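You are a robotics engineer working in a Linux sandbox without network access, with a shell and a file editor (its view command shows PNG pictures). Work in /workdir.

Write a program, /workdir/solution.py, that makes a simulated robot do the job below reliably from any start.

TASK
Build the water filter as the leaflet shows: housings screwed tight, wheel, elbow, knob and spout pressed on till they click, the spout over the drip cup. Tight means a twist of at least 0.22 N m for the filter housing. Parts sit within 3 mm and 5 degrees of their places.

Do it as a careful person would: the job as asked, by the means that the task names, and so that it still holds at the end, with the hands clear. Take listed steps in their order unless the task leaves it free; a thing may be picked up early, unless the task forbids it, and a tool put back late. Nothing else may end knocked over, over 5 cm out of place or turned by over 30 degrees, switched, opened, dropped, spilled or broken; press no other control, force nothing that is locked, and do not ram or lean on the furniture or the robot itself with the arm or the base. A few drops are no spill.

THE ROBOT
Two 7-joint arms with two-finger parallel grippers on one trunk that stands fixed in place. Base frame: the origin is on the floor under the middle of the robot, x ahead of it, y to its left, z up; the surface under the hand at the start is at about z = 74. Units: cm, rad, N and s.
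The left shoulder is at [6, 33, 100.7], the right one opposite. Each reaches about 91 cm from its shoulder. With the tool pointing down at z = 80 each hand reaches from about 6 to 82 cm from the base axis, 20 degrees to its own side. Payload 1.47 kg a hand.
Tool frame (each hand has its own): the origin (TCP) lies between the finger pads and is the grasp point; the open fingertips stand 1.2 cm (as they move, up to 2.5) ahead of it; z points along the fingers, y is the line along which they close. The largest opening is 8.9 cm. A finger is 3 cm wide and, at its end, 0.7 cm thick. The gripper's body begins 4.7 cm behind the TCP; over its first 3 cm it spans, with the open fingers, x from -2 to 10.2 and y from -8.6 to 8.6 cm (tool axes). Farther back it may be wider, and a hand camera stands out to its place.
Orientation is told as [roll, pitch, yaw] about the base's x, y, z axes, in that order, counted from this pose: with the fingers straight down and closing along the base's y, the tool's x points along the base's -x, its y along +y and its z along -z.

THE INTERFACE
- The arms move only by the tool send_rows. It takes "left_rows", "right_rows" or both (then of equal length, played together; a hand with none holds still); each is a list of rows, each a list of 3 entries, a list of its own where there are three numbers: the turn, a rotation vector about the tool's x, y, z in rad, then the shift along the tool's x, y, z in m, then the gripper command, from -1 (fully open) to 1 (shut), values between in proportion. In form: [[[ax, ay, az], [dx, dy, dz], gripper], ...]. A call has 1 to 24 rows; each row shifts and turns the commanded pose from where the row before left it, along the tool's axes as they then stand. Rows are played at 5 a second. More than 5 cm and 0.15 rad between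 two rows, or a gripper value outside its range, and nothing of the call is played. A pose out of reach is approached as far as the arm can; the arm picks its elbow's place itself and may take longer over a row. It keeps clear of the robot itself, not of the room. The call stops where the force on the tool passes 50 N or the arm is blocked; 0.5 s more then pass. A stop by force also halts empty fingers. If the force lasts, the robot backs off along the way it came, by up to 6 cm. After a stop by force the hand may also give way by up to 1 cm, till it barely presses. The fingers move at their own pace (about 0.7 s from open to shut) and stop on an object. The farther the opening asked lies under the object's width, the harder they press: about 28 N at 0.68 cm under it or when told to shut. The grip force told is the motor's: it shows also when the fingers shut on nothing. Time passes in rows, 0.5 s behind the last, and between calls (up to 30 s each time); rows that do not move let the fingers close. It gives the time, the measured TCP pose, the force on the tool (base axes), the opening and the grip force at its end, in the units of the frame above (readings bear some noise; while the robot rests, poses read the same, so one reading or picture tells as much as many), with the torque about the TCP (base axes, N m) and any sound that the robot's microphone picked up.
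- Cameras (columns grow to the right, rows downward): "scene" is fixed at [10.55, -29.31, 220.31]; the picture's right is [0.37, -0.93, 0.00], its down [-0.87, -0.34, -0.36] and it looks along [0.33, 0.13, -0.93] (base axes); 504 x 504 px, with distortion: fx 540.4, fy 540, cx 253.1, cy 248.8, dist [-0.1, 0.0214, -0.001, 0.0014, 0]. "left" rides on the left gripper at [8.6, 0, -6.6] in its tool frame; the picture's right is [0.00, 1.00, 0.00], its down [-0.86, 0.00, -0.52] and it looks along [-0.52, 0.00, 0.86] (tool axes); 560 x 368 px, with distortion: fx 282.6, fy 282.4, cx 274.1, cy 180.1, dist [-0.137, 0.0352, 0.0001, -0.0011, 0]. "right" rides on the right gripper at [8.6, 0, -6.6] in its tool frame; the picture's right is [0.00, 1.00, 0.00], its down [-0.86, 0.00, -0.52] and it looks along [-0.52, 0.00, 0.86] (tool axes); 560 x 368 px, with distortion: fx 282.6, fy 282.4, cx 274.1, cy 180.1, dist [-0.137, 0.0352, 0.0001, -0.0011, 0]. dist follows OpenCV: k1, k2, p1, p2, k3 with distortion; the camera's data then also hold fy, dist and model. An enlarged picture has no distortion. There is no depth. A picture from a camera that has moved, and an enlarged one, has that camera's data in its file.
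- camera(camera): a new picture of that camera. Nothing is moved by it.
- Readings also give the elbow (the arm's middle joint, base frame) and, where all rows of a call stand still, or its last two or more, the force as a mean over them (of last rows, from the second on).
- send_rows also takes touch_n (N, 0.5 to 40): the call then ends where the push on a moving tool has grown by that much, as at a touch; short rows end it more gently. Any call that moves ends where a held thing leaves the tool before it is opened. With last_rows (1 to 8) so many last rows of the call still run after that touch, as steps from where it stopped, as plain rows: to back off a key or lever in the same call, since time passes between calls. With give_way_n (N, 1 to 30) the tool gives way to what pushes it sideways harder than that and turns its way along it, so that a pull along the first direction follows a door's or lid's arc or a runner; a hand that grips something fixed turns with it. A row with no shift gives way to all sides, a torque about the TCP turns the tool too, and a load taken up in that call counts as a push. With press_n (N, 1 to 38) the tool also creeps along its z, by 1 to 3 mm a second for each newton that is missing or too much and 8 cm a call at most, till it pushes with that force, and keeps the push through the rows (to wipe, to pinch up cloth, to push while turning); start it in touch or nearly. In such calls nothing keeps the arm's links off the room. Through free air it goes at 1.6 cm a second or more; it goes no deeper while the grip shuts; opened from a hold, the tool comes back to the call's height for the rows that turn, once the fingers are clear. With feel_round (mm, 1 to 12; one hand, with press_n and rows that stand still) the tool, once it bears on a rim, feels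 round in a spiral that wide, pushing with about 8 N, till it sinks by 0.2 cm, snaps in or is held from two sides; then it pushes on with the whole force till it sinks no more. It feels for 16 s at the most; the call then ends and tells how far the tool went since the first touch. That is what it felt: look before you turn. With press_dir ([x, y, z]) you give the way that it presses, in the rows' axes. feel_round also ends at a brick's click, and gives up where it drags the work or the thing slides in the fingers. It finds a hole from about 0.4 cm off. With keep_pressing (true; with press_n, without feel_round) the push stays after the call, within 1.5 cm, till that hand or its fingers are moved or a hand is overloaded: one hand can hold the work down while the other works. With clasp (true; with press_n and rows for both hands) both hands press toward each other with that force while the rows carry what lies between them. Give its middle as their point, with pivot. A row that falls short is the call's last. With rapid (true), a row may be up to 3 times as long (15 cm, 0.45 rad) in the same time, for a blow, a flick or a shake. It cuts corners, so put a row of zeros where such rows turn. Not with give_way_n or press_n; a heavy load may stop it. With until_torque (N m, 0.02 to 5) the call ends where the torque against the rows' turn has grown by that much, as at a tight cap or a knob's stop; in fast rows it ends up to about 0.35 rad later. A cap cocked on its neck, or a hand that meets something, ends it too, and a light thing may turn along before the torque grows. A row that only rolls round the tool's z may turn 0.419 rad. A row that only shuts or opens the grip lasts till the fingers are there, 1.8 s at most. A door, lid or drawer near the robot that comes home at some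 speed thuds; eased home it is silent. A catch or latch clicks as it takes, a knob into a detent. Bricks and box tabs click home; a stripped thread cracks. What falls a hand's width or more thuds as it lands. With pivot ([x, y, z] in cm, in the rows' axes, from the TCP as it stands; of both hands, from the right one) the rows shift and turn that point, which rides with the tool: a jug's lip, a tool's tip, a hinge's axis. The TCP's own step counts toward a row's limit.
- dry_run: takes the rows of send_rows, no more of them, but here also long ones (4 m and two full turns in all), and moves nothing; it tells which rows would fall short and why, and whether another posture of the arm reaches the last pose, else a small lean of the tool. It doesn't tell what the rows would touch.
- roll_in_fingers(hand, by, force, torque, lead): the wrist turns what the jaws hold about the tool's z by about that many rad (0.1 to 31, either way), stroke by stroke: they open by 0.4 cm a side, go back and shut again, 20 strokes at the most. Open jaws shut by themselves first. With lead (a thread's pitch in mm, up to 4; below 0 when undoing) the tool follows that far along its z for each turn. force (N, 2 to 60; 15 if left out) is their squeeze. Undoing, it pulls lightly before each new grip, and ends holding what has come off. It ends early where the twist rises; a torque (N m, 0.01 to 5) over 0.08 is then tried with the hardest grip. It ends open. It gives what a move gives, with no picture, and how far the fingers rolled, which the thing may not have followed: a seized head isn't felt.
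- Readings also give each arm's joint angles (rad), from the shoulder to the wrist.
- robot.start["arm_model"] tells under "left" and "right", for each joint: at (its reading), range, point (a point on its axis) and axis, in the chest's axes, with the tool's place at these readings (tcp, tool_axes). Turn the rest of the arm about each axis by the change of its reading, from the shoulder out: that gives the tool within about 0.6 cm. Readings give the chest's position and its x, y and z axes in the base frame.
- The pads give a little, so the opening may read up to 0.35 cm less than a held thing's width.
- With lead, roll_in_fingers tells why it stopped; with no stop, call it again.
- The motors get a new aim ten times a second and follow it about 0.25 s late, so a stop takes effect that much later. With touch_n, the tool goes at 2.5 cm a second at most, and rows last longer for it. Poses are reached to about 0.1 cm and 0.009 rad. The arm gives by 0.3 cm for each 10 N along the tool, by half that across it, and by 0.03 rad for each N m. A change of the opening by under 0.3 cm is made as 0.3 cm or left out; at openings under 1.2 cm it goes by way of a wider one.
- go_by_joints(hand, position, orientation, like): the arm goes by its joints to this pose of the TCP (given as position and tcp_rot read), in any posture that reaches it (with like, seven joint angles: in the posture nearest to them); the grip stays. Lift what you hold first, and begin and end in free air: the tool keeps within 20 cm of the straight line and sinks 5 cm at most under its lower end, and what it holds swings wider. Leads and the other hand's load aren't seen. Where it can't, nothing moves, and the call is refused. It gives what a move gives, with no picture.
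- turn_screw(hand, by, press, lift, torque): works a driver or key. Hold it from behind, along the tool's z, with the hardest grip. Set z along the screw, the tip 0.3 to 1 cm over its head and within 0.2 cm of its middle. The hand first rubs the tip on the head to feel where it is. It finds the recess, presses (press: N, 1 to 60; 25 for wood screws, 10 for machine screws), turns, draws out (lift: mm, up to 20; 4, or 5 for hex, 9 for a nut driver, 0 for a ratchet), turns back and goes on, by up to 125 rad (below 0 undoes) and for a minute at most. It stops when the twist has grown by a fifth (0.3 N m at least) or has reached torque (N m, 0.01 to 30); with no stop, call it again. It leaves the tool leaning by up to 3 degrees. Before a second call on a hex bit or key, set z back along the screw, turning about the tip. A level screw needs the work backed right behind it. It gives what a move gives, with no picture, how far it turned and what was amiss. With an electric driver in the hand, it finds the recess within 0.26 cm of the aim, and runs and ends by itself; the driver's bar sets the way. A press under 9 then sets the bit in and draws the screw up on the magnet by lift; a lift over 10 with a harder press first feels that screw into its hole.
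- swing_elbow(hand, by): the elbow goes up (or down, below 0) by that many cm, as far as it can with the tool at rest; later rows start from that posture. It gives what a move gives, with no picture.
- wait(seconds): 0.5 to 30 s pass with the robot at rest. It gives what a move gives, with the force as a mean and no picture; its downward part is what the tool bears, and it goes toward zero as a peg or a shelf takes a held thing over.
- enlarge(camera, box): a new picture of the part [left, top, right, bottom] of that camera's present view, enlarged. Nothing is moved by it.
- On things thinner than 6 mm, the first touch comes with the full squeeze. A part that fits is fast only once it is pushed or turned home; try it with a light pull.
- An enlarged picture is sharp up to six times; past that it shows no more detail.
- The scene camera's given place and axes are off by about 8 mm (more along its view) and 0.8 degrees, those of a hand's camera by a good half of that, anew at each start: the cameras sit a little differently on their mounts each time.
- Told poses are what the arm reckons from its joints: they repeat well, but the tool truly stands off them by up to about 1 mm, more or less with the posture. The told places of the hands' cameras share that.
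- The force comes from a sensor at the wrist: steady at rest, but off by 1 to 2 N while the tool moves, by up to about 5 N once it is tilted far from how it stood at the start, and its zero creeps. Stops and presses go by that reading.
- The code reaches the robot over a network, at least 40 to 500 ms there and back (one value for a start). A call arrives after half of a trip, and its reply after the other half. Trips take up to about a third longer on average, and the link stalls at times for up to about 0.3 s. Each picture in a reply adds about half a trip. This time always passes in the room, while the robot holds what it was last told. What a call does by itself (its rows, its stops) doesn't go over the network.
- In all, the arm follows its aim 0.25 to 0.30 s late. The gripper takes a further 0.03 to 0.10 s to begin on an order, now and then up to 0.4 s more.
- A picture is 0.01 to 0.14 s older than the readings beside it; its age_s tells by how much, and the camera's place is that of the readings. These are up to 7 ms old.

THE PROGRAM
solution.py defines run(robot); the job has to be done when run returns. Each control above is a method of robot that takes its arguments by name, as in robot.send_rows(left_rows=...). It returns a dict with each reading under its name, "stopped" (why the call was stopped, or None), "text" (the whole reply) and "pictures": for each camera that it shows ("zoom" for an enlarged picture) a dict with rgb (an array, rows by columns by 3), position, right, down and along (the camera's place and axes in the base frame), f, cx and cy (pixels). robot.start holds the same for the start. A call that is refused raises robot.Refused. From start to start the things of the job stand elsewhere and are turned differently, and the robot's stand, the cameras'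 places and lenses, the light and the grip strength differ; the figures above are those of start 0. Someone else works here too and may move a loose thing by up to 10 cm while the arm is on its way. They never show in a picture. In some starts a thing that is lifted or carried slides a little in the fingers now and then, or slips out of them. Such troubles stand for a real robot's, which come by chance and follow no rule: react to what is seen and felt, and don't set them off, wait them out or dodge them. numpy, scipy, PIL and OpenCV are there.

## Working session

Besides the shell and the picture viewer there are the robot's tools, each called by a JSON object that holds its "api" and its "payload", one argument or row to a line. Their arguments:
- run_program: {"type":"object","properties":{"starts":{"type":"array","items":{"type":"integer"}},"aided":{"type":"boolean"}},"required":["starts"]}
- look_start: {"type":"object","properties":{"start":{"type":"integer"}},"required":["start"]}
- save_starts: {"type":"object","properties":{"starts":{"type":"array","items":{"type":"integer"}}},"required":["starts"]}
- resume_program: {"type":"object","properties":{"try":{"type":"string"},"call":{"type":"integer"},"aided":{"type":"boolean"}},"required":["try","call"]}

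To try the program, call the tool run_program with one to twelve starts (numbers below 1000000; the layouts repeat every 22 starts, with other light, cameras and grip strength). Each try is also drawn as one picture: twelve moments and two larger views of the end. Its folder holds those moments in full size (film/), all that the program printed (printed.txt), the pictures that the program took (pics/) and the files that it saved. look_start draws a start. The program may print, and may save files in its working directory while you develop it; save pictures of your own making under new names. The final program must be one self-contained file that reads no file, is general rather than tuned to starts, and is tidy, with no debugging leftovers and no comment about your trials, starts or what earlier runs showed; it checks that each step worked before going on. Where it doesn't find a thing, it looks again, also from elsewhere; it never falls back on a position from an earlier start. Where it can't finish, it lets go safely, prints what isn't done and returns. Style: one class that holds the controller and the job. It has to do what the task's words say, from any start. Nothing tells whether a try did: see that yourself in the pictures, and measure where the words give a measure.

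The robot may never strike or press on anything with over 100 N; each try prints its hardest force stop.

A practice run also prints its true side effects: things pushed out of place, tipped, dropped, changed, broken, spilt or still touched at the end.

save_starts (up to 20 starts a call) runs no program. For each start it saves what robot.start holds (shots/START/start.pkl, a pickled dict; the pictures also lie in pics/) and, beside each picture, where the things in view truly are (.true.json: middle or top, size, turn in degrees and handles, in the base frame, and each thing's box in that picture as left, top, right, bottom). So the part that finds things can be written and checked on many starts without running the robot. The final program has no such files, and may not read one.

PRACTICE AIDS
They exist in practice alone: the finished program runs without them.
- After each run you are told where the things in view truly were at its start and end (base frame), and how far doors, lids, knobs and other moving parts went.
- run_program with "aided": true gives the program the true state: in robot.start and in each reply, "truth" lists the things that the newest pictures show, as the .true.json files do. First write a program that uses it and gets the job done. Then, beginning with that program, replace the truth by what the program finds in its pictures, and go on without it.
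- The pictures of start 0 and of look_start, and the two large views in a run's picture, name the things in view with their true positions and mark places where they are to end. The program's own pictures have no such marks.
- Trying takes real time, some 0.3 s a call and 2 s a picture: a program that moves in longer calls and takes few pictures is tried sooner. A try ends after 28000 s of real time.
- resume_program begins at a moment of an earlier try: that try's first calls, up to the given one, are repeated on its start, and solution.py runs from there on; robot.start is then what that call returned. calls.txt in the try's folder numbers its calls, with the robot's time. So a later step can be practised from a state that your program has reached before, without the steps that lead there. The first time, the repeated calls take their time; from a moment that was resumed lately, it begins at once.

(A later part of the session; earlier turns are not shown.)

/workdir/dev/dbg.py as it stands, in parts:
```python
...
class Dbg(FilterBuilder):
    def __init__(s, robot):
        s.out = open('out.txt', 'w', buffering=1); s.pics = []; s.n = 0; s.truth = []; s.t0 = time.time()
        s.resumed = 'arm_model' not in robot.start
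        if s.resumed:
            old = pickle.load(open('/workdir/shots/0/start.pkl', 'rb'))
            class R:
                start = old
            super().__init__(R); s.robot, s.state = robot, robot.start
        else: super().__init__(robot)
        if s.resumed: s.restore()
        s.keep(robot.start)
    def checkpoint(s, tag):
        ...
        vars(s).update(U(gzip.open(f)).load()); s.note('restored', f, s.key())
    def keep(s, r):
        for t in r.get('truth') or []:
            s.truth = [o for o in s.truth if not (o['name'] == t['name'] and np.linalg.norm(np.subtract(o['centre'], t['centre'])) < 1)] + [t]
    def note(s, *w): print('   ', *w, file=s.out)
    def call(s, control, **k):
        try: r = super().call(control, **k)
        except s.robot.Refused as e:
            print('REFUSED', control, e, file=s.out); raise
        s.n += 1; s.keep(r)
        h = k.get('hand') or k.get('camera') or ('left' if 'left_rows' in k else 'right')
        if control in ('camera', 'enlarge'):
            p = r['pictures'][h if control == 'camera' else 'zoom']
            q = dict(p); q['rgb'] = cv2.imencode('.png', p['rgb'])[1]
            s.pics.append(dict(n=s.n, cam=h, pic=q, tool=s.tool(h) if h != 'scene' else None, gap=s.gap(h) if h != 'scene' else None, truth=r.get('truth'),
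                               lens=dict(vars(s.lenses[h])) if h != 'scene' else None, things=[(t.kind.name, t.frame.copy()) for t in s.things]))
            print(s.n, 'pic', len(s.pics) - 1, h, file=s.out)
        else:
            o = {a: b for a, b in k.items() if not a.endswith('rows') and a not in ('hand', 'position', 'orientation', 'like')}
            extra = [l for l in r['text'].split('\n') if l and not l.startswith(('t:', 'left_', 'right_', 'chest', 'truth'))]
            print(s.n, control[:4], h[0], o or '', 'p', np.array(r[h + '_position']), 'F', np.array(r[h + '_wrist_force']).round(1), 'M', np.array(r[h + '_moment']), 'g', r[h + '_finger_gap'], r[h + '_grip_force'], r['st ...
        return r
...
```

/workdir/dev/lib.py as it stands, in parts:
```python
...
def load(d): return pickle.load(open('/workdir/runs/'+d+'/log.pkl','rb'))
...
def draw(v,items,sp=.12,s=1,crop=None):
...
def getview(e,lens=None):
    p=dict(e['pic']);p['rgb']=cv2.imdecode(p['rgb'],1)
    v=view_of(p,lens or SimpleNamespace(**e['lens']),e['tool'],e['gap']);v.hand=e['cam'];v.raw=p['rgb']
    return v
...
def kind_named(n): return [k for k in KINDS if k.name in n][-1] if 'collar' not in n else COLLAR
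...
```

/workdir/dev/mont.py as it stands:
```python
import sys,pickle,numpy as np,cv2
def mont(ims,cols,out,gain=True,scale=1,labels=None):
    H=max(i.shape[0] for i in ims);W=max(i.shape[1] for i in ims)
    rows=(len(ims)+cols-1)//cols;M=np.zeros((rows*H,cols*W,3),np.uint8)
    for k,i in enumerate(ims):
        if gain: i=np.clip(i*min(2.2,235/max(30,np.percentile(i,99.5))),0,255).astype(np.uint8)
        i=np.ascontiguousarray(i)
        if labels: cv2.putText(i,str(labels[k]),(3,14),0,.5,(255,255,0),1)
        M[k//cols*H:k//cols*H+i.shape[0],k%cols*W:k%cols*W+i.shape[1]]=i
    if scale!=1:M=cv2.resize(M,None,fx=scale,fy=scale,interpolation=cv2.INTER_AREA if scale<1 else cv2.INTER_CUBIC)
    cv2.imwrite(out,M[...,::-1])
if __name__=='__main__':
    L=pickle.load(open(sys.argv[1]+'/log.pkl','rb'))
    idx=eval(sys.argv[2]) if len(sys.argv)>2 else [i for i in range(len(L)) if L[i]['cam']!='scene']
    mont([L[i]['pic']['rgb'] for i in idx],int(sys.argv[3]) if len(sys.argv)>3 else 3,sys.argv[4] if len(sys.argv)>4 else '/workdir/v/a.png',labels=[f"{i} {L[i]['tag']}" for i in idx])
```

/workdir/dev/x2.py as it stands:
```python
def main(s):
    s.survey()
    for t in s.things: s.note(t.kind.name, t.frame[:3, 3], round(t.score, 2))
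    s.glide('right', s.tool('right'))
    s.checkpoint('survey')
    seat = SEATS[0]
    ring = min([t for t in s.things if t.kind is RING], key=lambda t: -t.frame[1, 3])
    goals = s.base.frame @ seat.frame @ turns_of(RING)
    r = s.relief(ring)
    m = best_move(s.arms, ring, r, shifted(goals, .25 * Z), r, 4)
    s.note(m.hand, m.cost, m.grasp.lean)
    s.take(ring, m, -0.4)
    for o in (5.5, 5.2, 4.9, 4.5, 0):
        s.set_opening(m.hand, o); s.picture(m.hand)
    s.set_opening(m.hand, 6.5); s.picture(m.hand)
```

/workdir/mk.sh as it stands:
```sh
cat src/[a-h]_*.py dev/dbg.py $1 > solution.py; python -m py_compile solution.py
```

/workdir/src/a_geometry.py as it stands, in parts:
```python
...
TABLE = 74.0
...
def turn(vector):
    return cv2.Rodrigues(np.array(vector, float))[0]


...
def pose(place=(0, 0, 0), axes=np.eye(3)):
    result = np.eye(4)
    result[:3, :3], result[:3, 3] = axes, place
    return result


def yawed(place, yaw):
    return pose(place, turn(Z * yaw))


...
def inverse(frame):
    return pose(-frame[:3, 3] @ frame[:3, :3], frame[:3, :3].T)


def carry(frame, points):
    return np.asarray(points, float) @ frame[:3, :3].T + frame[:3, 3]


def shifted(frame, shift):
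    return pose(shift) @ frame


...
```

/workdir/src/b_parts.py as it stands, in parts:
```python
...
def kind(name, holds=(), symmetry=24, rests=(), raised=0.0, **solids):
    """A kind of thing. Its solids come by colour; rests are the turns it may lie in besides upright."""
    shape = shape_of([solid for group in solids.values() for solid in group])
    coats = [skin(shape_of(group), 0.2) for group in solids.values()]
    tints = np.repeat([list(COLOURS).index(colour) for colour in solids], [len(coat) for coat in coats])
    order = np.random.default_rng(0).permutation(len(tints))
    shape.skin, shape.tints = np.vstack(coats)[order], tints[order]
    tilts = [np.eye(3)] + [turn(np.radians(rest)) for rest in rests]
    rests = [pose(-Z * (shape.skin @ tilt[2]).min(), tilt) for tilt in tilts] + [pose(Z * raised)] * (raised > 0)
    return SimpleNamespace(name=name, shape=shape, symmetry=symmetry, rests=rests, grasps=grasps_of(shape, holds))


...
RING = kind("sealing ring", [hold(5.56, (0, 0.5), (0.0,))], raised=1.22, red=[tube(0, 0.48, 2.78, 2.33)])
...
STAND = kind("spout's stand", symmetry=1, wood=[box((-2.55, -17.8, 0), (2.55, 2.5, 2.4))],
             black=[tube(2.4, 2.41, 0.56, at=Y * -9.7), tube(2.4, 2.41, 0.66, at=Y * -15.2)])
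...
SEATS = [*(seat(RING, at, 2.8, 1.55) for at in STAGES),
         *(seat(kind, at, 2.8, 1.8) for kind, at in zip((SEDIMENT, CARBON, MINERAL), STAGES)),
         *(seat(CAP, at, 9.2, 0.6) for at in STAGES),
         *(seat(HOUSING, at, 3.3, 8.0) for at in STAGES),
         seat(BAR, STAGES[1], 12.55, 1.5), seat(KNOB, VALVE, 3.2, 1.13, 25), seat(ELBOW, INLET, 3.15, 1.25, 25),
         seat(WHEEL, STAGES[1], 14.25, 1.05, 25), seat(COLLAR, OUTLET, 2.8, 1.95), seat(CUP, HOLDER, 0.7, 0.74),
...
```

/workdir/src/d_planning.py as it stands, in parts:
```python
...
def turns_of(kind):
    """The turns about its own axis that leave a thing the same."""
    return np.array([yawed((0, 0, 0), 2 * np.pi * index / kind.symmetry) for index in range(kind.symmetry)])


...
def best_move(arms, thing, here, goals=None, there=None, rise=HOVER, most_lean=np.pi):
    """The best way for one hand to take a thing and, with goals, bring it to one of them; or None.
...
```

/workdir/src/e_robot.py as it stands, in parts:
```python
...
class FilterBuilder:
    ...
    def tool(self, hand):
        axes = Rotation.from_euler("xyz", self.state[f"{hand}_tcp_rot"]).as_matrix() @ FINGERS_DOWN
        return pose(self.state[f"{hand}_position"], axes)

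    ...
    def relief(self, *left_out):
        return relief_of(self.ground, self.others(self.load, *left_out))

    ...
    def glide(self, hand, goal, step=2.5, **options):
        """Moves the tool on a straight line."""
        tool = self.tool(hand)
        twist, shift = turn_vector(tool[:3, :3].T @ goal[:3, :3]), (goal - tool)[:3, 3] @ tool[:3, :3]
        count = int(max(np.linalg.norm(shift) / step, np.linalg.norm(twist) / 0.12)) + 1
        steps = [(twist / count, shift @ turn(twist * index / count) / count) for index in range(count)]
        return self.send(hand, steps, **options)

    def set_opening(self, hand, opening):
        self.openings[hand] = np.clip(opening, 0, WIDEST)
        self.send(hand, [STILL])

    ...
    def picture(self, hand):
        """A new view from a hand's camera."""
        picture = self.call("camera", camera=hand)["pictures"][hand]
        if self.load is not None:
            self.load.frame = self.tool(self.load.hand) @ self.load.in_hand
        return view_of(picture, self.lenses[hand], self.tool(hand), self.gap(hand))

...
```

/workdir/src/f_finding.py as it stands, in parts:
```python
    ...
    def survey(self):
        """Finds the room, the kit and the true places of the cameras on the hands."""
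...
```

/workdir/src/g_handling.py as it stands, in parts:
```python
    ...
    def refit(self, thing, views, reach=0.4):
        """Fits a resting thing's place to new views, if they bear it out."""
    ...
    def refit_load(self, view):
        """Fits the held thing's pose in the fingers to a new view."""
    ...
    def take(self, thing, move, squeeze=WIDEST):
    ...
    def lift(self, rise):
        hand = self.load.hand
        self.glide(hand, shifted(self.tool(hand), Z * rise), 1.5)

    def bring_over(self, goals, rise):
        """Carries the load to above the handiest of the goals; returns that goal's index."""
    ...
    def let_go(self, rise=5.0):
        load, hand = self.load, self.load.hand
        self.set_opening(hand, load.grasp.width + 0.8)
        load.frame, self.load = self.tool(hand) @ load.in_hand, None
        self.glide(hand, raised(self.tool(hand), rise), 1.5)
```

```bash
cd /workdir && cat > dev/pv.py <<'E'
from lib import *
d=sorted(glob.glob('/workdir/runs/'+sys.argv[1]+'*'))[-1];L=pickle.load(open(d+'/log.pkl','rb'))['pics']
idx=eval(sys.argv[2]);cols=int(sys.argv[3]) if len(sys.argv)>3 else 3;mode=sys.argv[4] if len(sys.argv)>4 else ''
ims=[]
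for i in idx:
    e=L[i]
    if e['tool'] is None or 'dist' not in e['pic'] or 'r' in mode: im=cv2.imdecode(e['pic']['rgb'],1)
    else:
        v=getview(e);items=[(kind_named(n).shape if 'stand' not in n else STAND.shape,f) for n,f in e['things']];v.blockers=items;im=draw(v,items,.25)
    if 'c' in mode: im=cv2.resize(im[90:350,135:415],None,fx=2,fy=2,interpolation=cv2.INTER_CUBIC)
    ims.append(im)
mont(ims,cols,'/workdir/v/a.png',labels=[i%len(L) for i in idx])
E
sed -n '/pic 1[0-9]/,$p' runs/013_start25/out.txt | grep -v -e route -e go_b | cut -c1-220; cd dev; python pv.py 013 "range(-7,-1)" 3 rc
```

```text
27 pic 10 left
30 pic 11 right
32 pic 12 right
34 pic 13 right
    base [64.97 -3.37 73.7 ] 0.59
    top bar [74.75 -8.6  74.  ] 0.78
    sealing ring [54.49 28.01 75.22] 0.84
    sealing ring [54.55 35.2  75.22] 0.81
    sealing ring [54.54 20.52 75.22] 0.81
    cartridge cap [ 53.23 -26.64  74.  ] 0.8
    cartridge cap [47.46 -4.26 74.  ] 0.78
    cartridge cap [ 37.99 -29.19  74.  ] 0.76
    mineral cartridge [61.65 27.99 74.  ] 0.73
    knob [ 86.82 -33.22  74.  ] 0.72
    wheel [ 76.61 -37.86  74.  ] 0.89
    filter housing [75.03 23.86 76.76] 0.66
    filter housing [74.42 17.2  74.  ] 0.63
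    filter housing [39.57 27.42 76.76] 0.49
    drip cup [ 38.82 -10.77  74.  ] 0.74
    sediment cartridge [82.06 21.01 75.78] 0.44
    carbon cartridge [37.85  8.22 74.  ] 0.87
    drip grid [ 45.83 -42.84  74.  ] 0.75
    spout collar [ 47.55 -16.86  74.  ] 0.87
    elbow [ 57.47 -35.85  74.91] 0.47
    spout [ 69.25 -41.62  74.9 ] 0.72
    spout's stand [ 69.23 -41.8   74.  ] 1.0
35 send r  p [ 65.54 -11.5   93.08] F [-0.4  0.2  0. ] M [-0.03 -0.06 -0.03] g 8.88 0.1  right joints allow a turn about the tool's z of: [1.396, -5.411]
    CHECKPOINT survey call 35 t 71.8
    left 2.2 0.0
36 send l  p [ 36.23  29.95 104.88] F [-0.1  0.1  0. ] M [-0.01 -0.01  0.  ] g 8.0 0.1  left joints allow a turn about the tool's z of: [6.283, -2.618]
39 pic 14 left
    refit sealing ring [-0.13  0.22  0.  ] 0.9
40 send l  p [54.39 35.47 80.86] F [ 0.1 -0.1  0.5] M [0.02 0.01 0.01] g 8.0 0.1  left joints allow a turn about the tool's z of: [1.571, -5.411]
41 send l {'touch_n': 5} p [54.37 35.41 77.41] F [-0.2  0.1  0.4] M [ 0.   -0.03  0.  ] g 8.0 0.0  left joints allow a turn about the tool's z of: [2.094, -5.411]
42 send l  p [54.4  35.4  77.42] F [-0.2  0.1  0.3] M [-0.01 -0.03  0.  ] g 6.0 0.1  left joints allow a turn about the tool's z of: [2.094, -5.411]
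43 send l  p [54.39 35.4  77.42] F [-0.2  0.1  0.3] M [-0.02 -0.02  0.  ] g 5.48 0.4  left joints allow a turn about the tool's z of: [2.094, -5.411]
44 pic 15 left
45 send l  p [54.4  35.4  77.42] F [0.1 0.1 0.5] M [-0.01 -0.02  0.  ] g 5.24 1.0  left joints allow a turn about the tool's z of: [2.094, -5.411]
46 pic 16 left
47 send l  p [54.4  35.4  77.44] F [-0.3  0.   0.7] M [ 0.   -0.04  0.  ] g 4.88 1.7  left joints allow a turn about the tool's z of: [2.094, -5.411]
48 pic 17 left
49 send l  p [54.39 35.4  77.44] F [-0.3  0.   0.6] M [ 0.01 -0.03  0.  ] g 4.56 1.8  left joints allow a turn about the tool's z of: [2.094, -5.411]
50 pic 18 left
51 send l  p [54.48 35.39 77.73] F [-1.4  0.9  6.6] M [-0.06  0.03 -0.02] g 2.56 28.0  left joints allow a turn about the tool's z of: [2.094, -5.411]
52 pic 19 left
53 send l  p [54.46 35.38 77.73] F [-0.1  0.4 -0.1] M [-0.06  0.    0.  ] g 6.48 0.0  left joints allow a turn about the tool's z of: [2.094, -5.411]
54 pic 20 left
    real 48 s, cpu 12 s, sim 95 s
```

View /workdir/v/a.png

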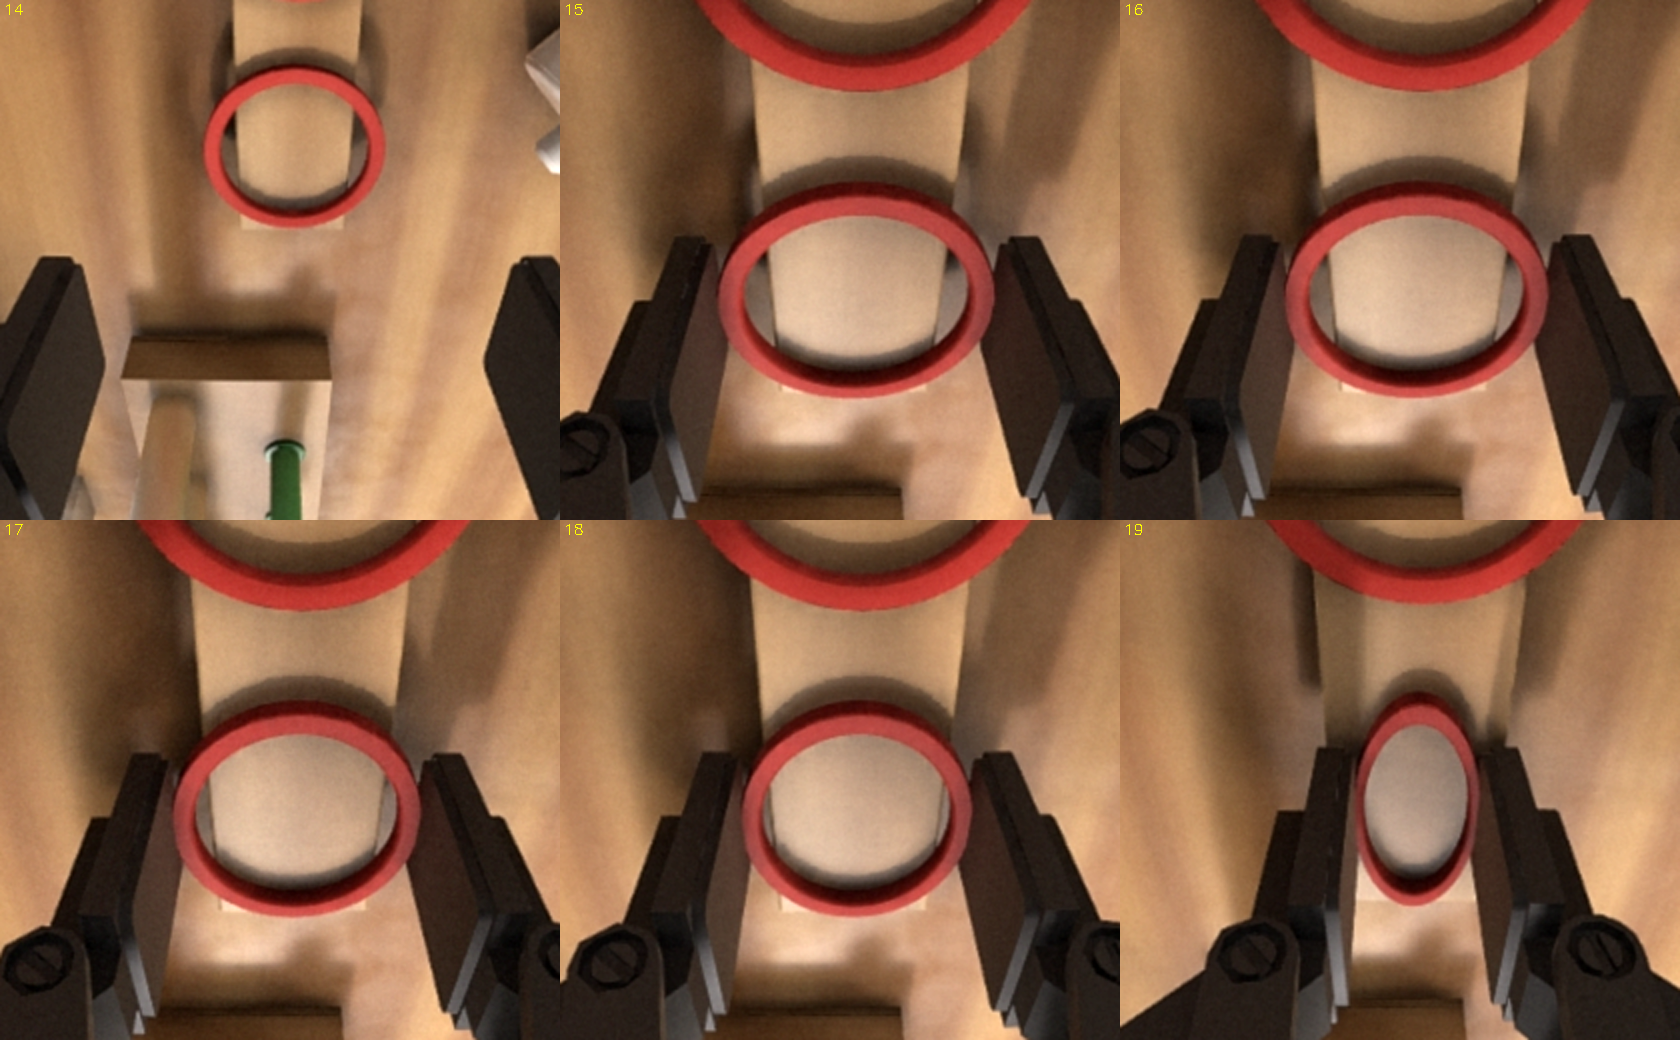

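```bash
cd /workdir && python - <<'E'
p='src/b_parts.py';s=open(p).read()
s=s.replace('''    tilts = [np.eye(3)] + [turn(np.radians(rest)) for rest in rests]
    rests = [pose(-Z * (shape.skin @ tilt[2]).min(), tilt) for tilt in tilts] + [pose(Z * raised)] * (raised > 0)
''','''    lying = [pose(-Z * (shape.skin @ tilt[2]).min(), tilt) for tilt in map(turn, np.radians(rests))]
    rests = [np.eye(4), *lying] + [pose(Z * raised)] * (raised > 0)
''')
open(p,'w').write(s)
p='dev/dbg.py';s=open(p).read()
s=s.replace("'chest', 'truth'))]","'chest', 'truth')) and 'joints allow' not in l]")
s=s.replace('''    def keep(s, r):''','''    def true_local(s, name):
        b = [t for t in s.truth if 'base' in t['name']][-1]
        B = yawed((*b['centre'][:2], TABLE), np.radians(b['yaw'])) @ pose((0, 3.55, 0))
        for t in s.last_truth:
            if name in t['name']: s.note('TRUE', t['name'], carry(inverse(B), t['centre']), 'z', np.array(t['foot_top_z']) - 74, 'tilt', t['tilt'], 'yaw', (t['yaw'] - b['yaw']) % 360, 'size', t['size'])
    def keep(s, r):
        if r.get('truth'): s.last_truth = r['truth']''')
open(p,'w').write(s)
E
cat > dev/xl.py <<'E'
def plan(s, seat, lean=np.pi, anyyaw=False):
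    best = None
    goals = s.base.frame @ seat.frame @ turns_of(RING if anyyaw else seat.kind)
    for t in [t for t in s.things if t.kind is seat.kind and t.seat is None]:
        r = s.relief(t)
        m = best_move(s.arms, t, r, shifted(goals, .25 * Z), r, seat.depth + 2.5, lean)
        if m and (best is None or m.cost < best[1].cost): best = t, m
    if best: s.note('PLAN', seat.kind.name, best[1].hand, round(best[1].cost, 1), 'lean', np.degrees(best[1].grasp.lean), 'w', best[1].grasp.width)
    return best
def aim(s, seat, anyyaw=False, steps=(0.4,)):
    t = s.load; h = t.hand
    local = seat.frame @ turns_of(RING if anyyaw else seat.kind)
    local = local[s.bring_over(s.base.frame @ local, seat.depth + 2.5)]
    for rise in steps:
        v = s.picture(h); s.refit(s.base, [v], .3); s.refit_load(v)
        s.glide(h, shifted(s.base.frame @ local, Z * (seat.depth + rise)) @ inverse(t.in_hand))
    v = s.picture(h); s.refit(s.base, [v], .2); s.refit_load(v)
    s.note('off', (s.base.frame @ local - t.frame)[:3, 3])
    return s.base.frame @ local @ inverse(t.in_hand)
def height(s): return carry(inverse(s.base.frame) @ s.tool(s.load.hand) @ s.load.in_hand, (0, 0, 0))
E
cat dev/xl.py > dev/x2.py; cat >> dev/x2.py <<'E'
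def main(s):
    s.survey()
    s.glide('right', s.tool('right'))
    s.checkpoint('survey')
    for seat, sq in zip(SEATS[:2], (0.15, 0.3)):
        t, m = plan(s, seat)
        s.take(t, m, sq); s.lift(4)
        goal = aim(s, seat)
        s.glide(m.hand, shifted(goal, Z * 1.1), .3); s.picture(m.hand)
        s.glide(m.hand, shifted(goal, Z * .1), .3, touch_n=4); s.picture(m.hand)
        s.let_go(); t.seat = seat; s.picture(m.hand); s.true_local('ring')
    s.glide('right', s.tool('right'))
    s.checkpoint('rings')
E
sh mk.sh dev/x2.py
```

```text
(no output)
```

{"api": "run_program", "payload": {
  "starts": [27],
  "aided": true
}}

```text
start 27: the program ran to its end; ended at 129 s after 76 calls; force stops 0; side effects: none; picture: runs/014_start27/film.png
truly, at the start (base frame, cm): water filter base middle [48.1, 0.7, 76.4], turned 176.0 degrees; sealing ring middle [55.5, 31.5, 75.4], turned 90.0 degrees; sediment cartridge middle [41.5, 26.2, 77.5], turned -103.0 degrees; cartridge cap middle [47.4, -17.8, 75.1], turned -156.0 degrees; sealing ring middle [55.5, 24.0, 75.4], turned 90.0 degrees; carbon cartridge middle [46.8, 17.0, 77.5], turned 91.0 degrees; cartridge cap middle [52.0, -32.7, 75.1], turned -168.0 degrees; sealing ring middle [55.5, 16.5, 75.4], turned 90.0 degrees; mineral cartridge middle [62.9, 21.1, 77.5], turned 116.0 degrees; cartridge cap middle [64.0, -21.5, 75.1], turned 43.0 degrees; top bar middle [73.4, -5.8, 75.4], turned -92.0 degrees; spout collar middle [35.4, -34.8, 75.0], turned 66.0 degrees; drip cup middle [85.1, -33.4, 75.1], turned -178.0 degrees; drip grid middle [63.0, -37.2, 75.3], turned -55.0 degrees; filter housing middle [66.7, 33.7, 76.7], turned -96.0 degrees; filter housing middle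 [89.0, 29.1, 76.7], turned -88.0 degrees
truly, at the end (base frame, cm): water filter base middle [48.1, 0.7, 76.4], turned 176.0 degrees; sealing ring middle [55.5, 31.5, 75.4], turned 89.0 degrees; sediment cartridge middle [41.5, 26.2, 77.5], turned -103.0 degrees; cartridge cap middle [47.4, -17.8, 75.1], turned -156.0 degrees; carbon cartridge middle [46.8, 17.0, 77.5], turned 91.0 degrees; cartridge cap middle [52.0, -32.7, 75.1], turned -168.0 degrees; mineral cartridge middle [62.9, 21.1, 77.5], turned 116.0 degrees; cartridge cap middle [64.0, -21.5, 75.1], turned 43.0 degrees; top bar middle [73.4, -5.8, 75.4], turned -92.0 degrees; spout collar middle [35.4, -34.8, 75.0], turned 66.0 degrees; drip cup middle [85.1, -33.4, 75.1], turned -178.0 degrees; drip grid middle [63.0, -37.2, 75.3], turned -55.0 degrees; filter housing middle [66.7, 33.7, 76.7], turned -96.0 degrees; filter housing middle [89.0, 29.1, 76.7], turned -88.0 degrees; filter housing middle [74.5, 16.7, 76.7], turned 75.0 degrees; month wheel middle [64.4, -15.1, 75.1], turned 89.0 degrees
```

```bash
cd /workdir; sed -n '/CHECKPOINT/,$p' runs/014*/out.txt | grep -v -e route -e go_b | cut -c1-220; cd dev; python pv.py 014 "[-11,-10,-9,-8,-7,-4,-3,-2,-1]" 3 rc
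```

```text
    CHECKPOINT survey call 36 t 71.6
    PLAN sealing ring left 2.1 lean 0.0 w 5.56
37 send l  p [ 36.25  29.97 104.81] F [ 0.  -0.1  0.1] M [ 0.02 -0.01  0.  ] g 7.99 0.1  
40 pic 14 left
    refit sealing ring [-0.22  0.27  0.  ] 0.92
41 send l  p [55.41 31.54 80.83] F [0.4 0.3 0.5] M [-0.04  0.05 -0.01] g 7.99 0.0  
42 send l {'touch_n': 5} p [55.4  31.52 77.4 ] F [-0.1  0.3  0.1] M [-0.04 -0.02  0.  ] g 7.99 0.1  
43 send l  p [55.39 31.52 77.42] F [-0.1  0.2  0.4] M [-0.03 -0.01  0.  ] g 5.44 0.6  
44 send l  p [55.37 31.47 81.45] F [-0.2  0.1 -0.1] M [-0.02 -0.02 -0.01] g 5.44 0.6  
    bring [1.61]
47 pic 15 left
    refit base [-0.11  0.08  0.  ] 0.82
    load [ 0.39 -0.    0.02] 0.005491446543378796 0.0
48 send l  p [58.99 -3.97 80.88] F [-0.3  0.2  0. ] M [-0.02 -0.04  0.  ] g 5.41 0.0  
49 pic 16 left
    refit base [0.   0.02 0.  ] 0.8
    load [ 0.15 -0.02  0.07] 0.02245161918741719 0.0
    off [ 0.15  0.01 -1.79]
50 send l  p [59.04 -3.96 80.32] F [-0.1  0.1  0. ] M [-0.01 -0.02 -0.01] g 5.41 0.1  
51 pic 17 left
52 send l {'touch_n': 4} p [59.1  -3.97 79.1 ] F [-0.2  0.2  0.2] M [-0.02 -0.04 -0.01] g 5.41 0.0  
53 pic 18 left
54 send l  p [59.1  -3.97 79.13] F [-0.3  0.2  0.1] M [-0.03 -0.05  0.  ] g 6.39 0.0  
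55 send l  p [59.13 -4.03 84.22] F [0.1 0.  0.1] M [ 0.    0.02 -0.02] g 6.39 0.1  
56 pic 19 left
    TRUE sealing ring [ -5.23 -34.79   1.4 ] z [1.2 1.7] tilt 0 yaw 273.0 size [5.5, 5.5, 0.5]
    TRUE sealing ring [ -5.76 -27.31   1.4 ] z [1.2 1.7] tilt 0 yaw 274.0 size [5.5, 5.5, 0.5]
    TRUE sealing ring [ -6.28 -19.83   1.4 ] z [1.2 1.7] tilt 0 yaw 274.0 size [5.5, 5.5, 0.5]
    PLAN sealing ring left 3.1 lean 0.0 w 5.56
57 send l  p [59.13 -4.02 84.19] F [0.  0.1 0.2] M [-0.01  0.01 -0.01] g 7.99 0.0  
59 pic 20 left
    refit sealing ring [-0.04  0.03  0.  ] 0.9
60 send l  p [55.51 23.95 80.94] F [-0.1  0.1  0.2] M [-0.01 -0.02 -0.01] g 7.99 0.0  
61 send l {'touch_n': 5} p [55.43 23.9  77.31] F [0.  0.1 0.2] M [-0.01 -0.01  0.  ] g 7.99 0.0  
62 send l  p [55.44 23.9  77.31] F [0.  0.1 0.2] M [-0.01 -0.01  0.  ] g 5.3 1.2  
63 send l  p [55.48 23.94 81.32] F [0.  0.1 0. ] M [-0.02  0.    0.  ] g 5.27 0.2  
    bring [1.62]
66 pic 21 left
    refit base [ 0.22 -0.07  0.  ] 0.76
    load [0.19 0.   0.  ] -0.0009825380176995014 -0.0
67 send l  p [50.52 -3.68 80.94] F [-0.3  0.3  0.1] M [-0.04 -0.04 -0.01] g 5.27 0.1  
68 pic 22 left
    refit base [ 0.09 -0.03  0.  ] 0.67
    load [-0.13  0.01  0.  ] 0.0005685176365298397 0.0
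    off [ 0.01  0.14 -2.05]
69 send l  p [50.48 -3.5  79.88] F [0. 0. 0.] M [0. 0. 0.] g 5.27 0.0  
70 pic 23 left
71 send l {'touch_n': 4} p [50.57 -3.58 79.03] F [ 0.1 -0.1  0.5] M [-0.01 -0.04 -0.01] g 5.27 0.4  
72 pic 24 left
73 send l  p [50.55 -3.56 79.02] F [0.  0.4 0.2] M [-0.05  0.    0.  ] g 6.39 0.1  
74 send l  p [50.56 -3.55 83.97] F [-0.2  0.3 -0.3] M [-0.03 -0.03  0.  ] g 6.39 0.0  
75 pic 25 left
    TRUE sealing ring [ -5.23 -34.79   1.4 ] z [1.2 1.7] tilt 0 yaw 273.0 size [5.5, 5.5, 0.5]
    TRUE sealing ring [ -5.75 -27.41   1.4 ] z [1.2 1.7] tilt 0 yaw 274.0 size [5.5, 5.5, 0.5]
    TRUE sealing ring [ -6.28 -19.83   1.4 ] z [1.2 1.7] tilt 0 yaw 274.0 size [5.5, 5.5, 0.5]
76 send r  p [ 36.22 -29.94 104.88] F [-0.2  0.2  0.5] M [-0.04 -0.04  0.01] g 8.87 0.1  
    CHECKPOINT rings call 76 t 128.5
    real 59 s, cpu 13 s, sim 128 s
```

View /workdir/v/a.png

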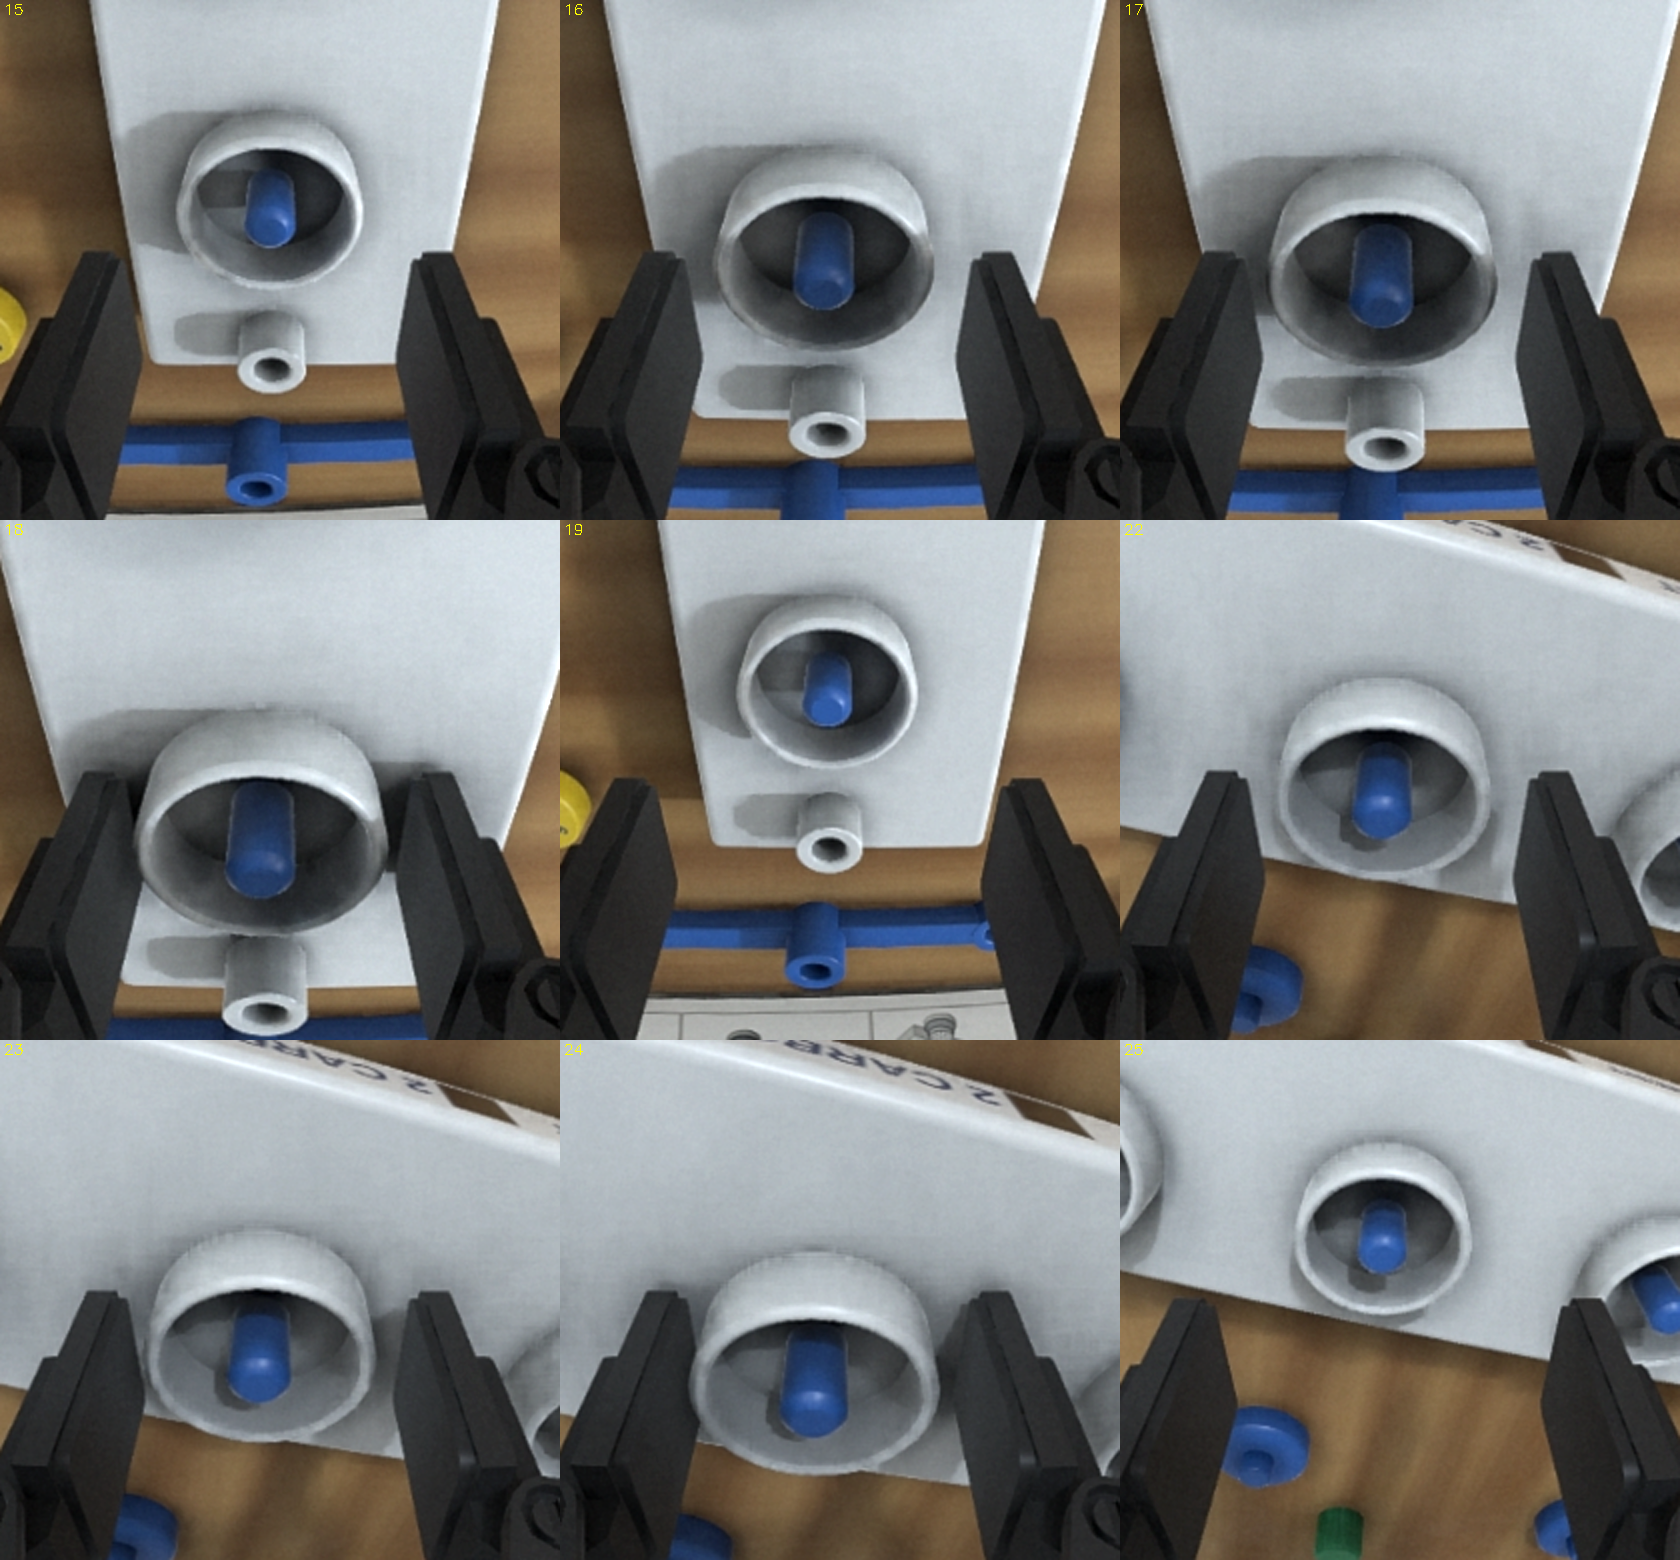

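```bash
cd /workdir; cat dev/xl.py > dev/x2.py; cat >> dev/x2.py <<'E'
def main(s):
    seat = SEATS[0]
    t, m = plan(s, seat); h = m.hand
    s.take(t, m, -1.0); s.load = None
    T = s.tool(h)
    for dz, sq in ((-.4, .15), (-.4, .3), (-.4, .6), (-.2, .3), (0, .3), (0, .6), (0.1, 1.0)):
        s.note('TEST', dz, sq)
        s.glide(h, shifted(T, Z * dz)); s.set_opening(h, 5.56 - sq)
        s.glide(h, shifted(T, Z * (dz + 1.0)), .5); s.picture(h); 
        s.note([(o['centre'], o['tilt']) for o in s.last_truth if 'ring' in o['name'] and np.hypot(*(o['centre'] - T[:3, 3])[:2]) < 3])
        s.glide(h, shifted(T, Z * dz), .5); s.set_opening(h, 6.5)
E
sh mk.sh dev/x2.py
```

```text
(no output)
```

{"api": "resume_program", "payload": {
  "try": "runs/014_start27",
  "call": 36,
  "aided": true
}}

```text
start 27: the program crashed; ended at 72 s after 0 calls; force stops 0; side effects: none; picture: runs/015_start27/film.png
truly, at the start (base frame, cm): water filter base middle [48.1, 0.7, 76.4], turned 176.0 degrees; sealing ring middle [55.5, 31.5, 75.4], turned 90.0 degrees; sediment cartridge middle [41.5, 26.2, 77.5], turned -103.0 degrees; cartridge cap middle [47.4, -17.8, 75.1], turned -156.0 degrees; sealing ring middle [55.5, 24.0, 75.4], turned 90.0 degrees; carbon cartridge middle [46.8, 17.0, 77.5], turned 91.0 degrees; cartridge cap middle [52.0, -32.7, 75.1], turned -168.0 degrees; sealing ring middle [55.5, 16.5, 75.4], turned 90.0 degrees; mineral cartridge middle [62.9, 21.1, 77.5], turned 116.0 degrees; cartridge cap middle [64.0, -21.5, 75.1], turned 43.0 degrees; top bar middle [73.4, -5.8, 75.4], turned -92.0 degrees; spout collar middle [35.4, -34.8, 75.0], turned 66.0 degrees; drip cup middle [85.1, -33.4, 75.1], turned -178.0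 degrees; drip grid middle [63.0, -37.2, 75.3], turned -55.0 degrees; filter housing middle [66.7, 33.7, 76.7], turned -96.0 degrees; filter housing middle [89.0, 29.1, 76.7], turned -88.0 degrees
truly, at the end (base frame, cm): water filter base middle [48.1, 0.7, 76.4], turned 176.0 degrees; sealing ring middle [55.5, 31.5, 75.4], turned 90.0 degrees; sediment cartridge middle [41.5, 26.2, 77.5], turned -103.0 degrees; cartridge cap middle [47.4, -17.8, 75.1], turned -156.0 degrees; sealing ring middle [55.5, 24.0, 75.4], turned 90.0 degrees; carbon cartridge middle [46.8, 17.0, 77.5], turned 91.0 degrees; cartridge cap middle [52.0, -32.7, 75.1], turned -168.0 degrees; sealing ring middle [55.5, 16.5, 75.4], turned 90.0 degrees; mineral cartridge middle [62.9, 21.1, 77.5], turned 116.0 degrees; cartridge cap middle [64.0, -21.5, 75.1], turned 43.0 degrees; top bar middle [73.4, -5.8, 75.4], turned -92.0 degrees; spout collar middle [35.4, -34.8, 75.0], turned 66.0 degrees; drip cup middle [85.1, -33.4, 75.1], turned -178.0 degrees; drip grid middle [63.0, -37.2, 75.3], turned -55.0 degrees; filter housing middle [66.7, 33.7, 76.7], turned -96.0 degrees; filter housing middle [89.0, 29.1, 76.7], turned -88.0 degrees
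Traceback (most recent call last):
  File "solution.py", line 1317, in run
    s = Dbg(robot)
  File "solution.py", line 1262, in __init__
    else: super().__init__(robot)
          ~~~~~~~~~~~~~~~~^^^^^^^
  File "solution.py", line 1009, in __init__
    self.lenses = {hand: lens_of(robot.start["pictures"][hand], self.tool(hand)) for hand in HANDS}
                                 ~~~~~~~~~~~~~~~~~~~~~~~^^^^^^
KeyError: 'left'
```

```bash
cd /workdir; grep -v -e route -e go_b runs/015*/out.txt | cut -c1-150 | tail -55
```

```text
(no output)
```

```bash
cd /workdir; sed -i "s/s.resumed = 'arm_model' not in robot.start/s.resumed = robot.start['t'] > 1/" dev/dbg.py; sh mk.sh dev/x2.py
```

```text
(no output)
```

{"api": "resume_program", "payload": {
  "try": "runs/014_start27",
  "call": 36,
  "aided": true
}}

```text
start 27: the program ran to its end; ended at 140 s after 49 calls; force stops 0; side effects: none; picture: runs/016_start27/film.png
truly, at the start (base frame, cm): water filter base middle [48.1, 0.7, 76.4], turned 176.0 degrees; sealing ring middle [55.5, 31.5, 75.4], turned 90.0 degrees; sediment cartridge middle [41.5, 26.2, 77.5], turned -103.0 degrees; cartridge cap middle [47.4, -17.8, 75.1], turned -156.0 degrees; sealing ring middle [55.5, 24.0, 75.4], turned 90.0 degrees; carbon cartridge middle [46.8, 17.0, 77.5], turned 91.0 degrees; cartridge cap middle [52.0, -32.7, 75.1], turned -168.0 degrees; sealing ring middle [55.5, 16.5, 75.4], turned 90.0 degrees; mineral cartridge middle [62.9, 21.1, 77.5], turned 116.0 degrees; cartridge cap middle [64.0, -21.5, 75.1], turned 43.0 degrees; top bar middle [73.4, -5.8, 75.4], turned -92.0 degrees; spout collar middle [35.4, -34.8, 75.0], turned 66.0 degrees; drip cup middle [85.1, -33.4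, 75.1], turned -178.0 degrees; drip grid middle [63.0, -37.2, 75.3], turned -55.0 degrees; filter housing middle [66.7, 33.7, 76.7], turned -96.0 degrees; filter housing middle [89.0, 29.1, 76.7], turned -88.0 degrees
truly, at the end (base frame, cm): water filter base middle [48.1, 0.7, 76.4], turned 176.0 degrees; sealing ring middle [55.5, 31.5, 75.4], turned 90.0 degrees; sediment cartridge middle [41.5, 26.2, 77.5], turned -103.0 degrees; cartridge cap middle [47.4, -17.8, 75.1], turned -156.0 degrees; sealing ring middle [55.7, 23.9, 75.4], turned 90.0 degrees; carbon cartridge middle [46.8, 17.0, 77.5], turned 91.0 degrees; cartridge cap middle [52.0, -32.7, 75.1], turned -168.0 degrees; sealing ring middle [55.7, 16.4, 75.4], turned 90.0 degrees; mineral cartridge middle [62.9, 21.1, 77.5], turned 116.0 degrees; cartridge cap middle [64.0, -21.5, 75.1], turned 43.0 degrees; top bar middle [73.4, -5.8, 75.4], turned -92.0 degrees; spout collar middle [35.4, -34.8, 75.0], turned 66.0 degrees; drip cup middle [85.1, -33.4, 75.1], turned -178.0 degrees; drip grid middle [63.0, -37.2, 75.3], turned -55.0 degrees; filter housing middle [66.7, 33.7, 76.7], turned -96.0 degrees; filter housing middle [89.0, 29.1, 76.7], turned -88.0 degrees
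```

```bash
cd /workdir; grep -v -e route -e go_b runs/016*/out.txt | cut -c1-150 | tail -65
```

```text
    restored /workdir/ck/36_30_105_48_-10_93_72.gz 36_30_105_48_-10_93_72
    PLAN sealing ring left 2.1 lean 0.0 w 5.56
37 send l  p [ 36.22  29.97 104.82] F [0.  0.1 0. ] M [-0.01  0.    0.  ] g 7.99 0.1  
40 pic 0 left
    refit sealing ring [-0.21  0.23  0.  ] 0.92
41 send l  p [55.45 31.5  80.89] F [0.  0.2 0.3] M [-0.03 -0.01  0.  ] g 7.99 0.1  
42 send l {'touch_n': 5} p [55.37 31.37 77.48] F [0.  0.3 0.3] M [-0.04 -0.01  0.  ] g 7.99 0.1  
43 send l  p [55.38 31.39 77.49] F [0.1 0.2 0.3] M [-0.03  0.01  0.  ] g 6.6 0.1  
    TEST -0.4 0.15
44 send l  p [55.4  31.39 77.06] F [0.2 0.2 0.2] M [-0.03  0.02  0.  ] g 6.6 0.0  
45 send l  p [55.4  31.39 77.06] F [0.  0.1 0.1] M [-0.01  0.01  0.  ] g 5.44 0.2  
46 send l  p [55.37 31.4  78.03] F [-0.2  0.1  0. ] M [ 0.   -0.03 -0.01] g 5.44 1.2  
47 pic 1 left
    [([55.4, 31.5, 76.4], 0)]
48 send l  p [55.37 31.39 77.1 ] F [-0.1  0.1  0.1] M [-0.01 -0.02 -0.01] g 5.44 1.0  
49 send l  p [55.36 31.39 77.09] F [-0.2  0.3  0. ] M [-0.04 -0.03  0.  ] g 6.53 0.0  
    TEST -0.4 0.3
50 send l  p [55.35 31.39 77.09] F [-0.1  0.2  0.2] M [-0.03 -0.02 -0.01] g 6.53 0.0  
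51 send l  p [55.35 31.39 77.09] F [ 0.   0.2 -0.1] M [-0.02  0.    0.  ] g 5.3 0.8  
52 send l  p [55.44 31.38 78.04] F [-0.2  0.1  0. ] M [-0.01 -0.03 -0.01] g 5.24 0.1  
53 pic 2 left
    [([55.4, 31.5, 75.4], 0)]
54 send l  p [55.53 31.39 77.81] F [-3.3 -0.2 11.9] M [-0.03  0.26  0.01] g 5.37 2.1  
55 send l  p [55.52 31.38 77.88] F [-0.3  0.3  0.1] M [-0.03 -0.05 -0.01] g 6.56 0.0  
    TEST -0.4 0.6
56 send l  p [55.21 31.44 76.38] F [ 0.  -0.3  0.1] M [0.04 0.   0.  ] g 6.56 0.1  
57 send l  p [55.23 31.41 76.42] F [0.1 0.2 0.5] M [-0.03  0.02  0.  ] g 5.0 0.9  
58 send l  p [55.4  31.4  78.03] F [-0.1  0.4  0. ] M [-0.05 -0.01  0.  ] g 5.0 0.1  
59 pic 3 left
    [([55.4, 31.4, 76.2], 1)]
60 send l  p [55.56 31.37 77.88] F [-3.7  0.6 14.1] M [-0.03  0.32 -0.04] g 5.13 3.3  
61 send l  p [55.56 31.38 77.96] F [-0.3  0.1  0. ] M [-0.01 -0.05  0.  ] g 6.56 0.1  
    TEST -0.2 0.3
62 send l  p [55.18 31.41 76.48] F [ 0.   0.2 -0.1] M [-0.02  0.01 -0.01] g 6.56 0.1  
63 send l  p [55.19 31.4  76.51] F [0.1 0.1 0.4] M [-0.01 -0.01 -0.01] g 5.27 0.6  
64 send l  p [55.36 31.37 78.22] F [-0.1  0.1  0.1] M [-0.01 -0.01 -0.01] g 5.27 0.3  
65 pic 4 left
    [([55.4, 31.3, 76.9], 1)]
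66 send l  p [55.42 31.38 77.28] F [0.  0.2 0.1] M [-0.02  0.    0.  ] g 5.3 0.8  
67 send l  p [55.42 31.36 77.29] F [-0.1  0.2  0. ] M [-0.03 -0.01  0.  ] g 6.49 0.0  
    TEST 0 0.3
68 send l  p [55.34 31.44 77.46] F [-0.1  0.1  0. ] M [-0.01 -0.02  0.  ] g 6.49 0.0  
69 send l  p [55.42 31.4  77.5 ] F [0.  0.3 0.6] M [-0.04 -0.01  0.  ] g 5.24 2.1  
70 send l  p [55.35 31.43 78.46] F [-0.1  0.1 -0.1] M [-0.01 -0.01  0.  ] g 5.2 0.1  
71 pic 5 left
    [([55.3, 31.4, 75.4], 0)]
72 send l  p [55.45 31.4  77.86] F [-2.7  1.4  8.2] M [ 0.01  0.16 -0.03] g 5.27 1.9  
73 send l  p [55.44 31.4  77.89] F [-0.2  0.   0. ] M [ 0.   -0.04  0.  ] g 6.53 0.0  
    TEST 0 0.6
74 send l  p [55.28 31.31 77.12] F [ 0.2 -0.1  0.1] M [-0.01  0.   -0.01] g 6.53 0.2  
75 send l  p [55.27 31.32 77.13] F [0.  0.2 0.6] M [-0.02 -0.03  0.  ] g 5.03 0.3  
76 send l  p [55.38 31.39 78.42] F [-0.4  0.3 -0.6] M [-0.04 -0.06 -0.01] g 5.0 0.1  
77 pic 6 left
    [([55.5, 31.5, 75.4], 0)]
78 send l  p [55.59 31.41 77.9 ] F [-0.7  0.1  7.3] M [ 0.   -0.02 -0.02] g 5.0 0.8  
79 send l  p [55.6  31.42 77.93] F [0.  0.2 0.2] M [-0.04 -0.01  0.  ] g 6.53 0.1  
    TEST 0.1 1.0
80 send l  p [55.18 31.36 77.12] F [-0.2  0.2 -0.4] M [-0.02 -0.03  0.  ] g 6.53 0.1  
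81 send l  p [55.21 31.35 77.17] F [-0.3  0.3  0.3] M [-0.05 -0.01 -0.01] g 4.59 0.2  
82 send l  p [55.37 31.39 78.62] F [ 0.   0.2 -0.1] M [-0.02 -0.01 -0.01] g 4.62 1.9  
83 pic 7 left
    [([55.4, 31.5, 75.4], 0)]
84 send l  p [55.46 31.38 77.99] F [-2.6  0.2  7.6] M [-0.04  0.01 -0.02] g 4.62 1.6  
85 send l  p [55.43 31.38 78.03] F [-0.1  0.1  0.1] M [ 0.   -0.02  0.  ] g 6.53 0.1  
    real 29 s, cpu 2 s, sim 140 s
```

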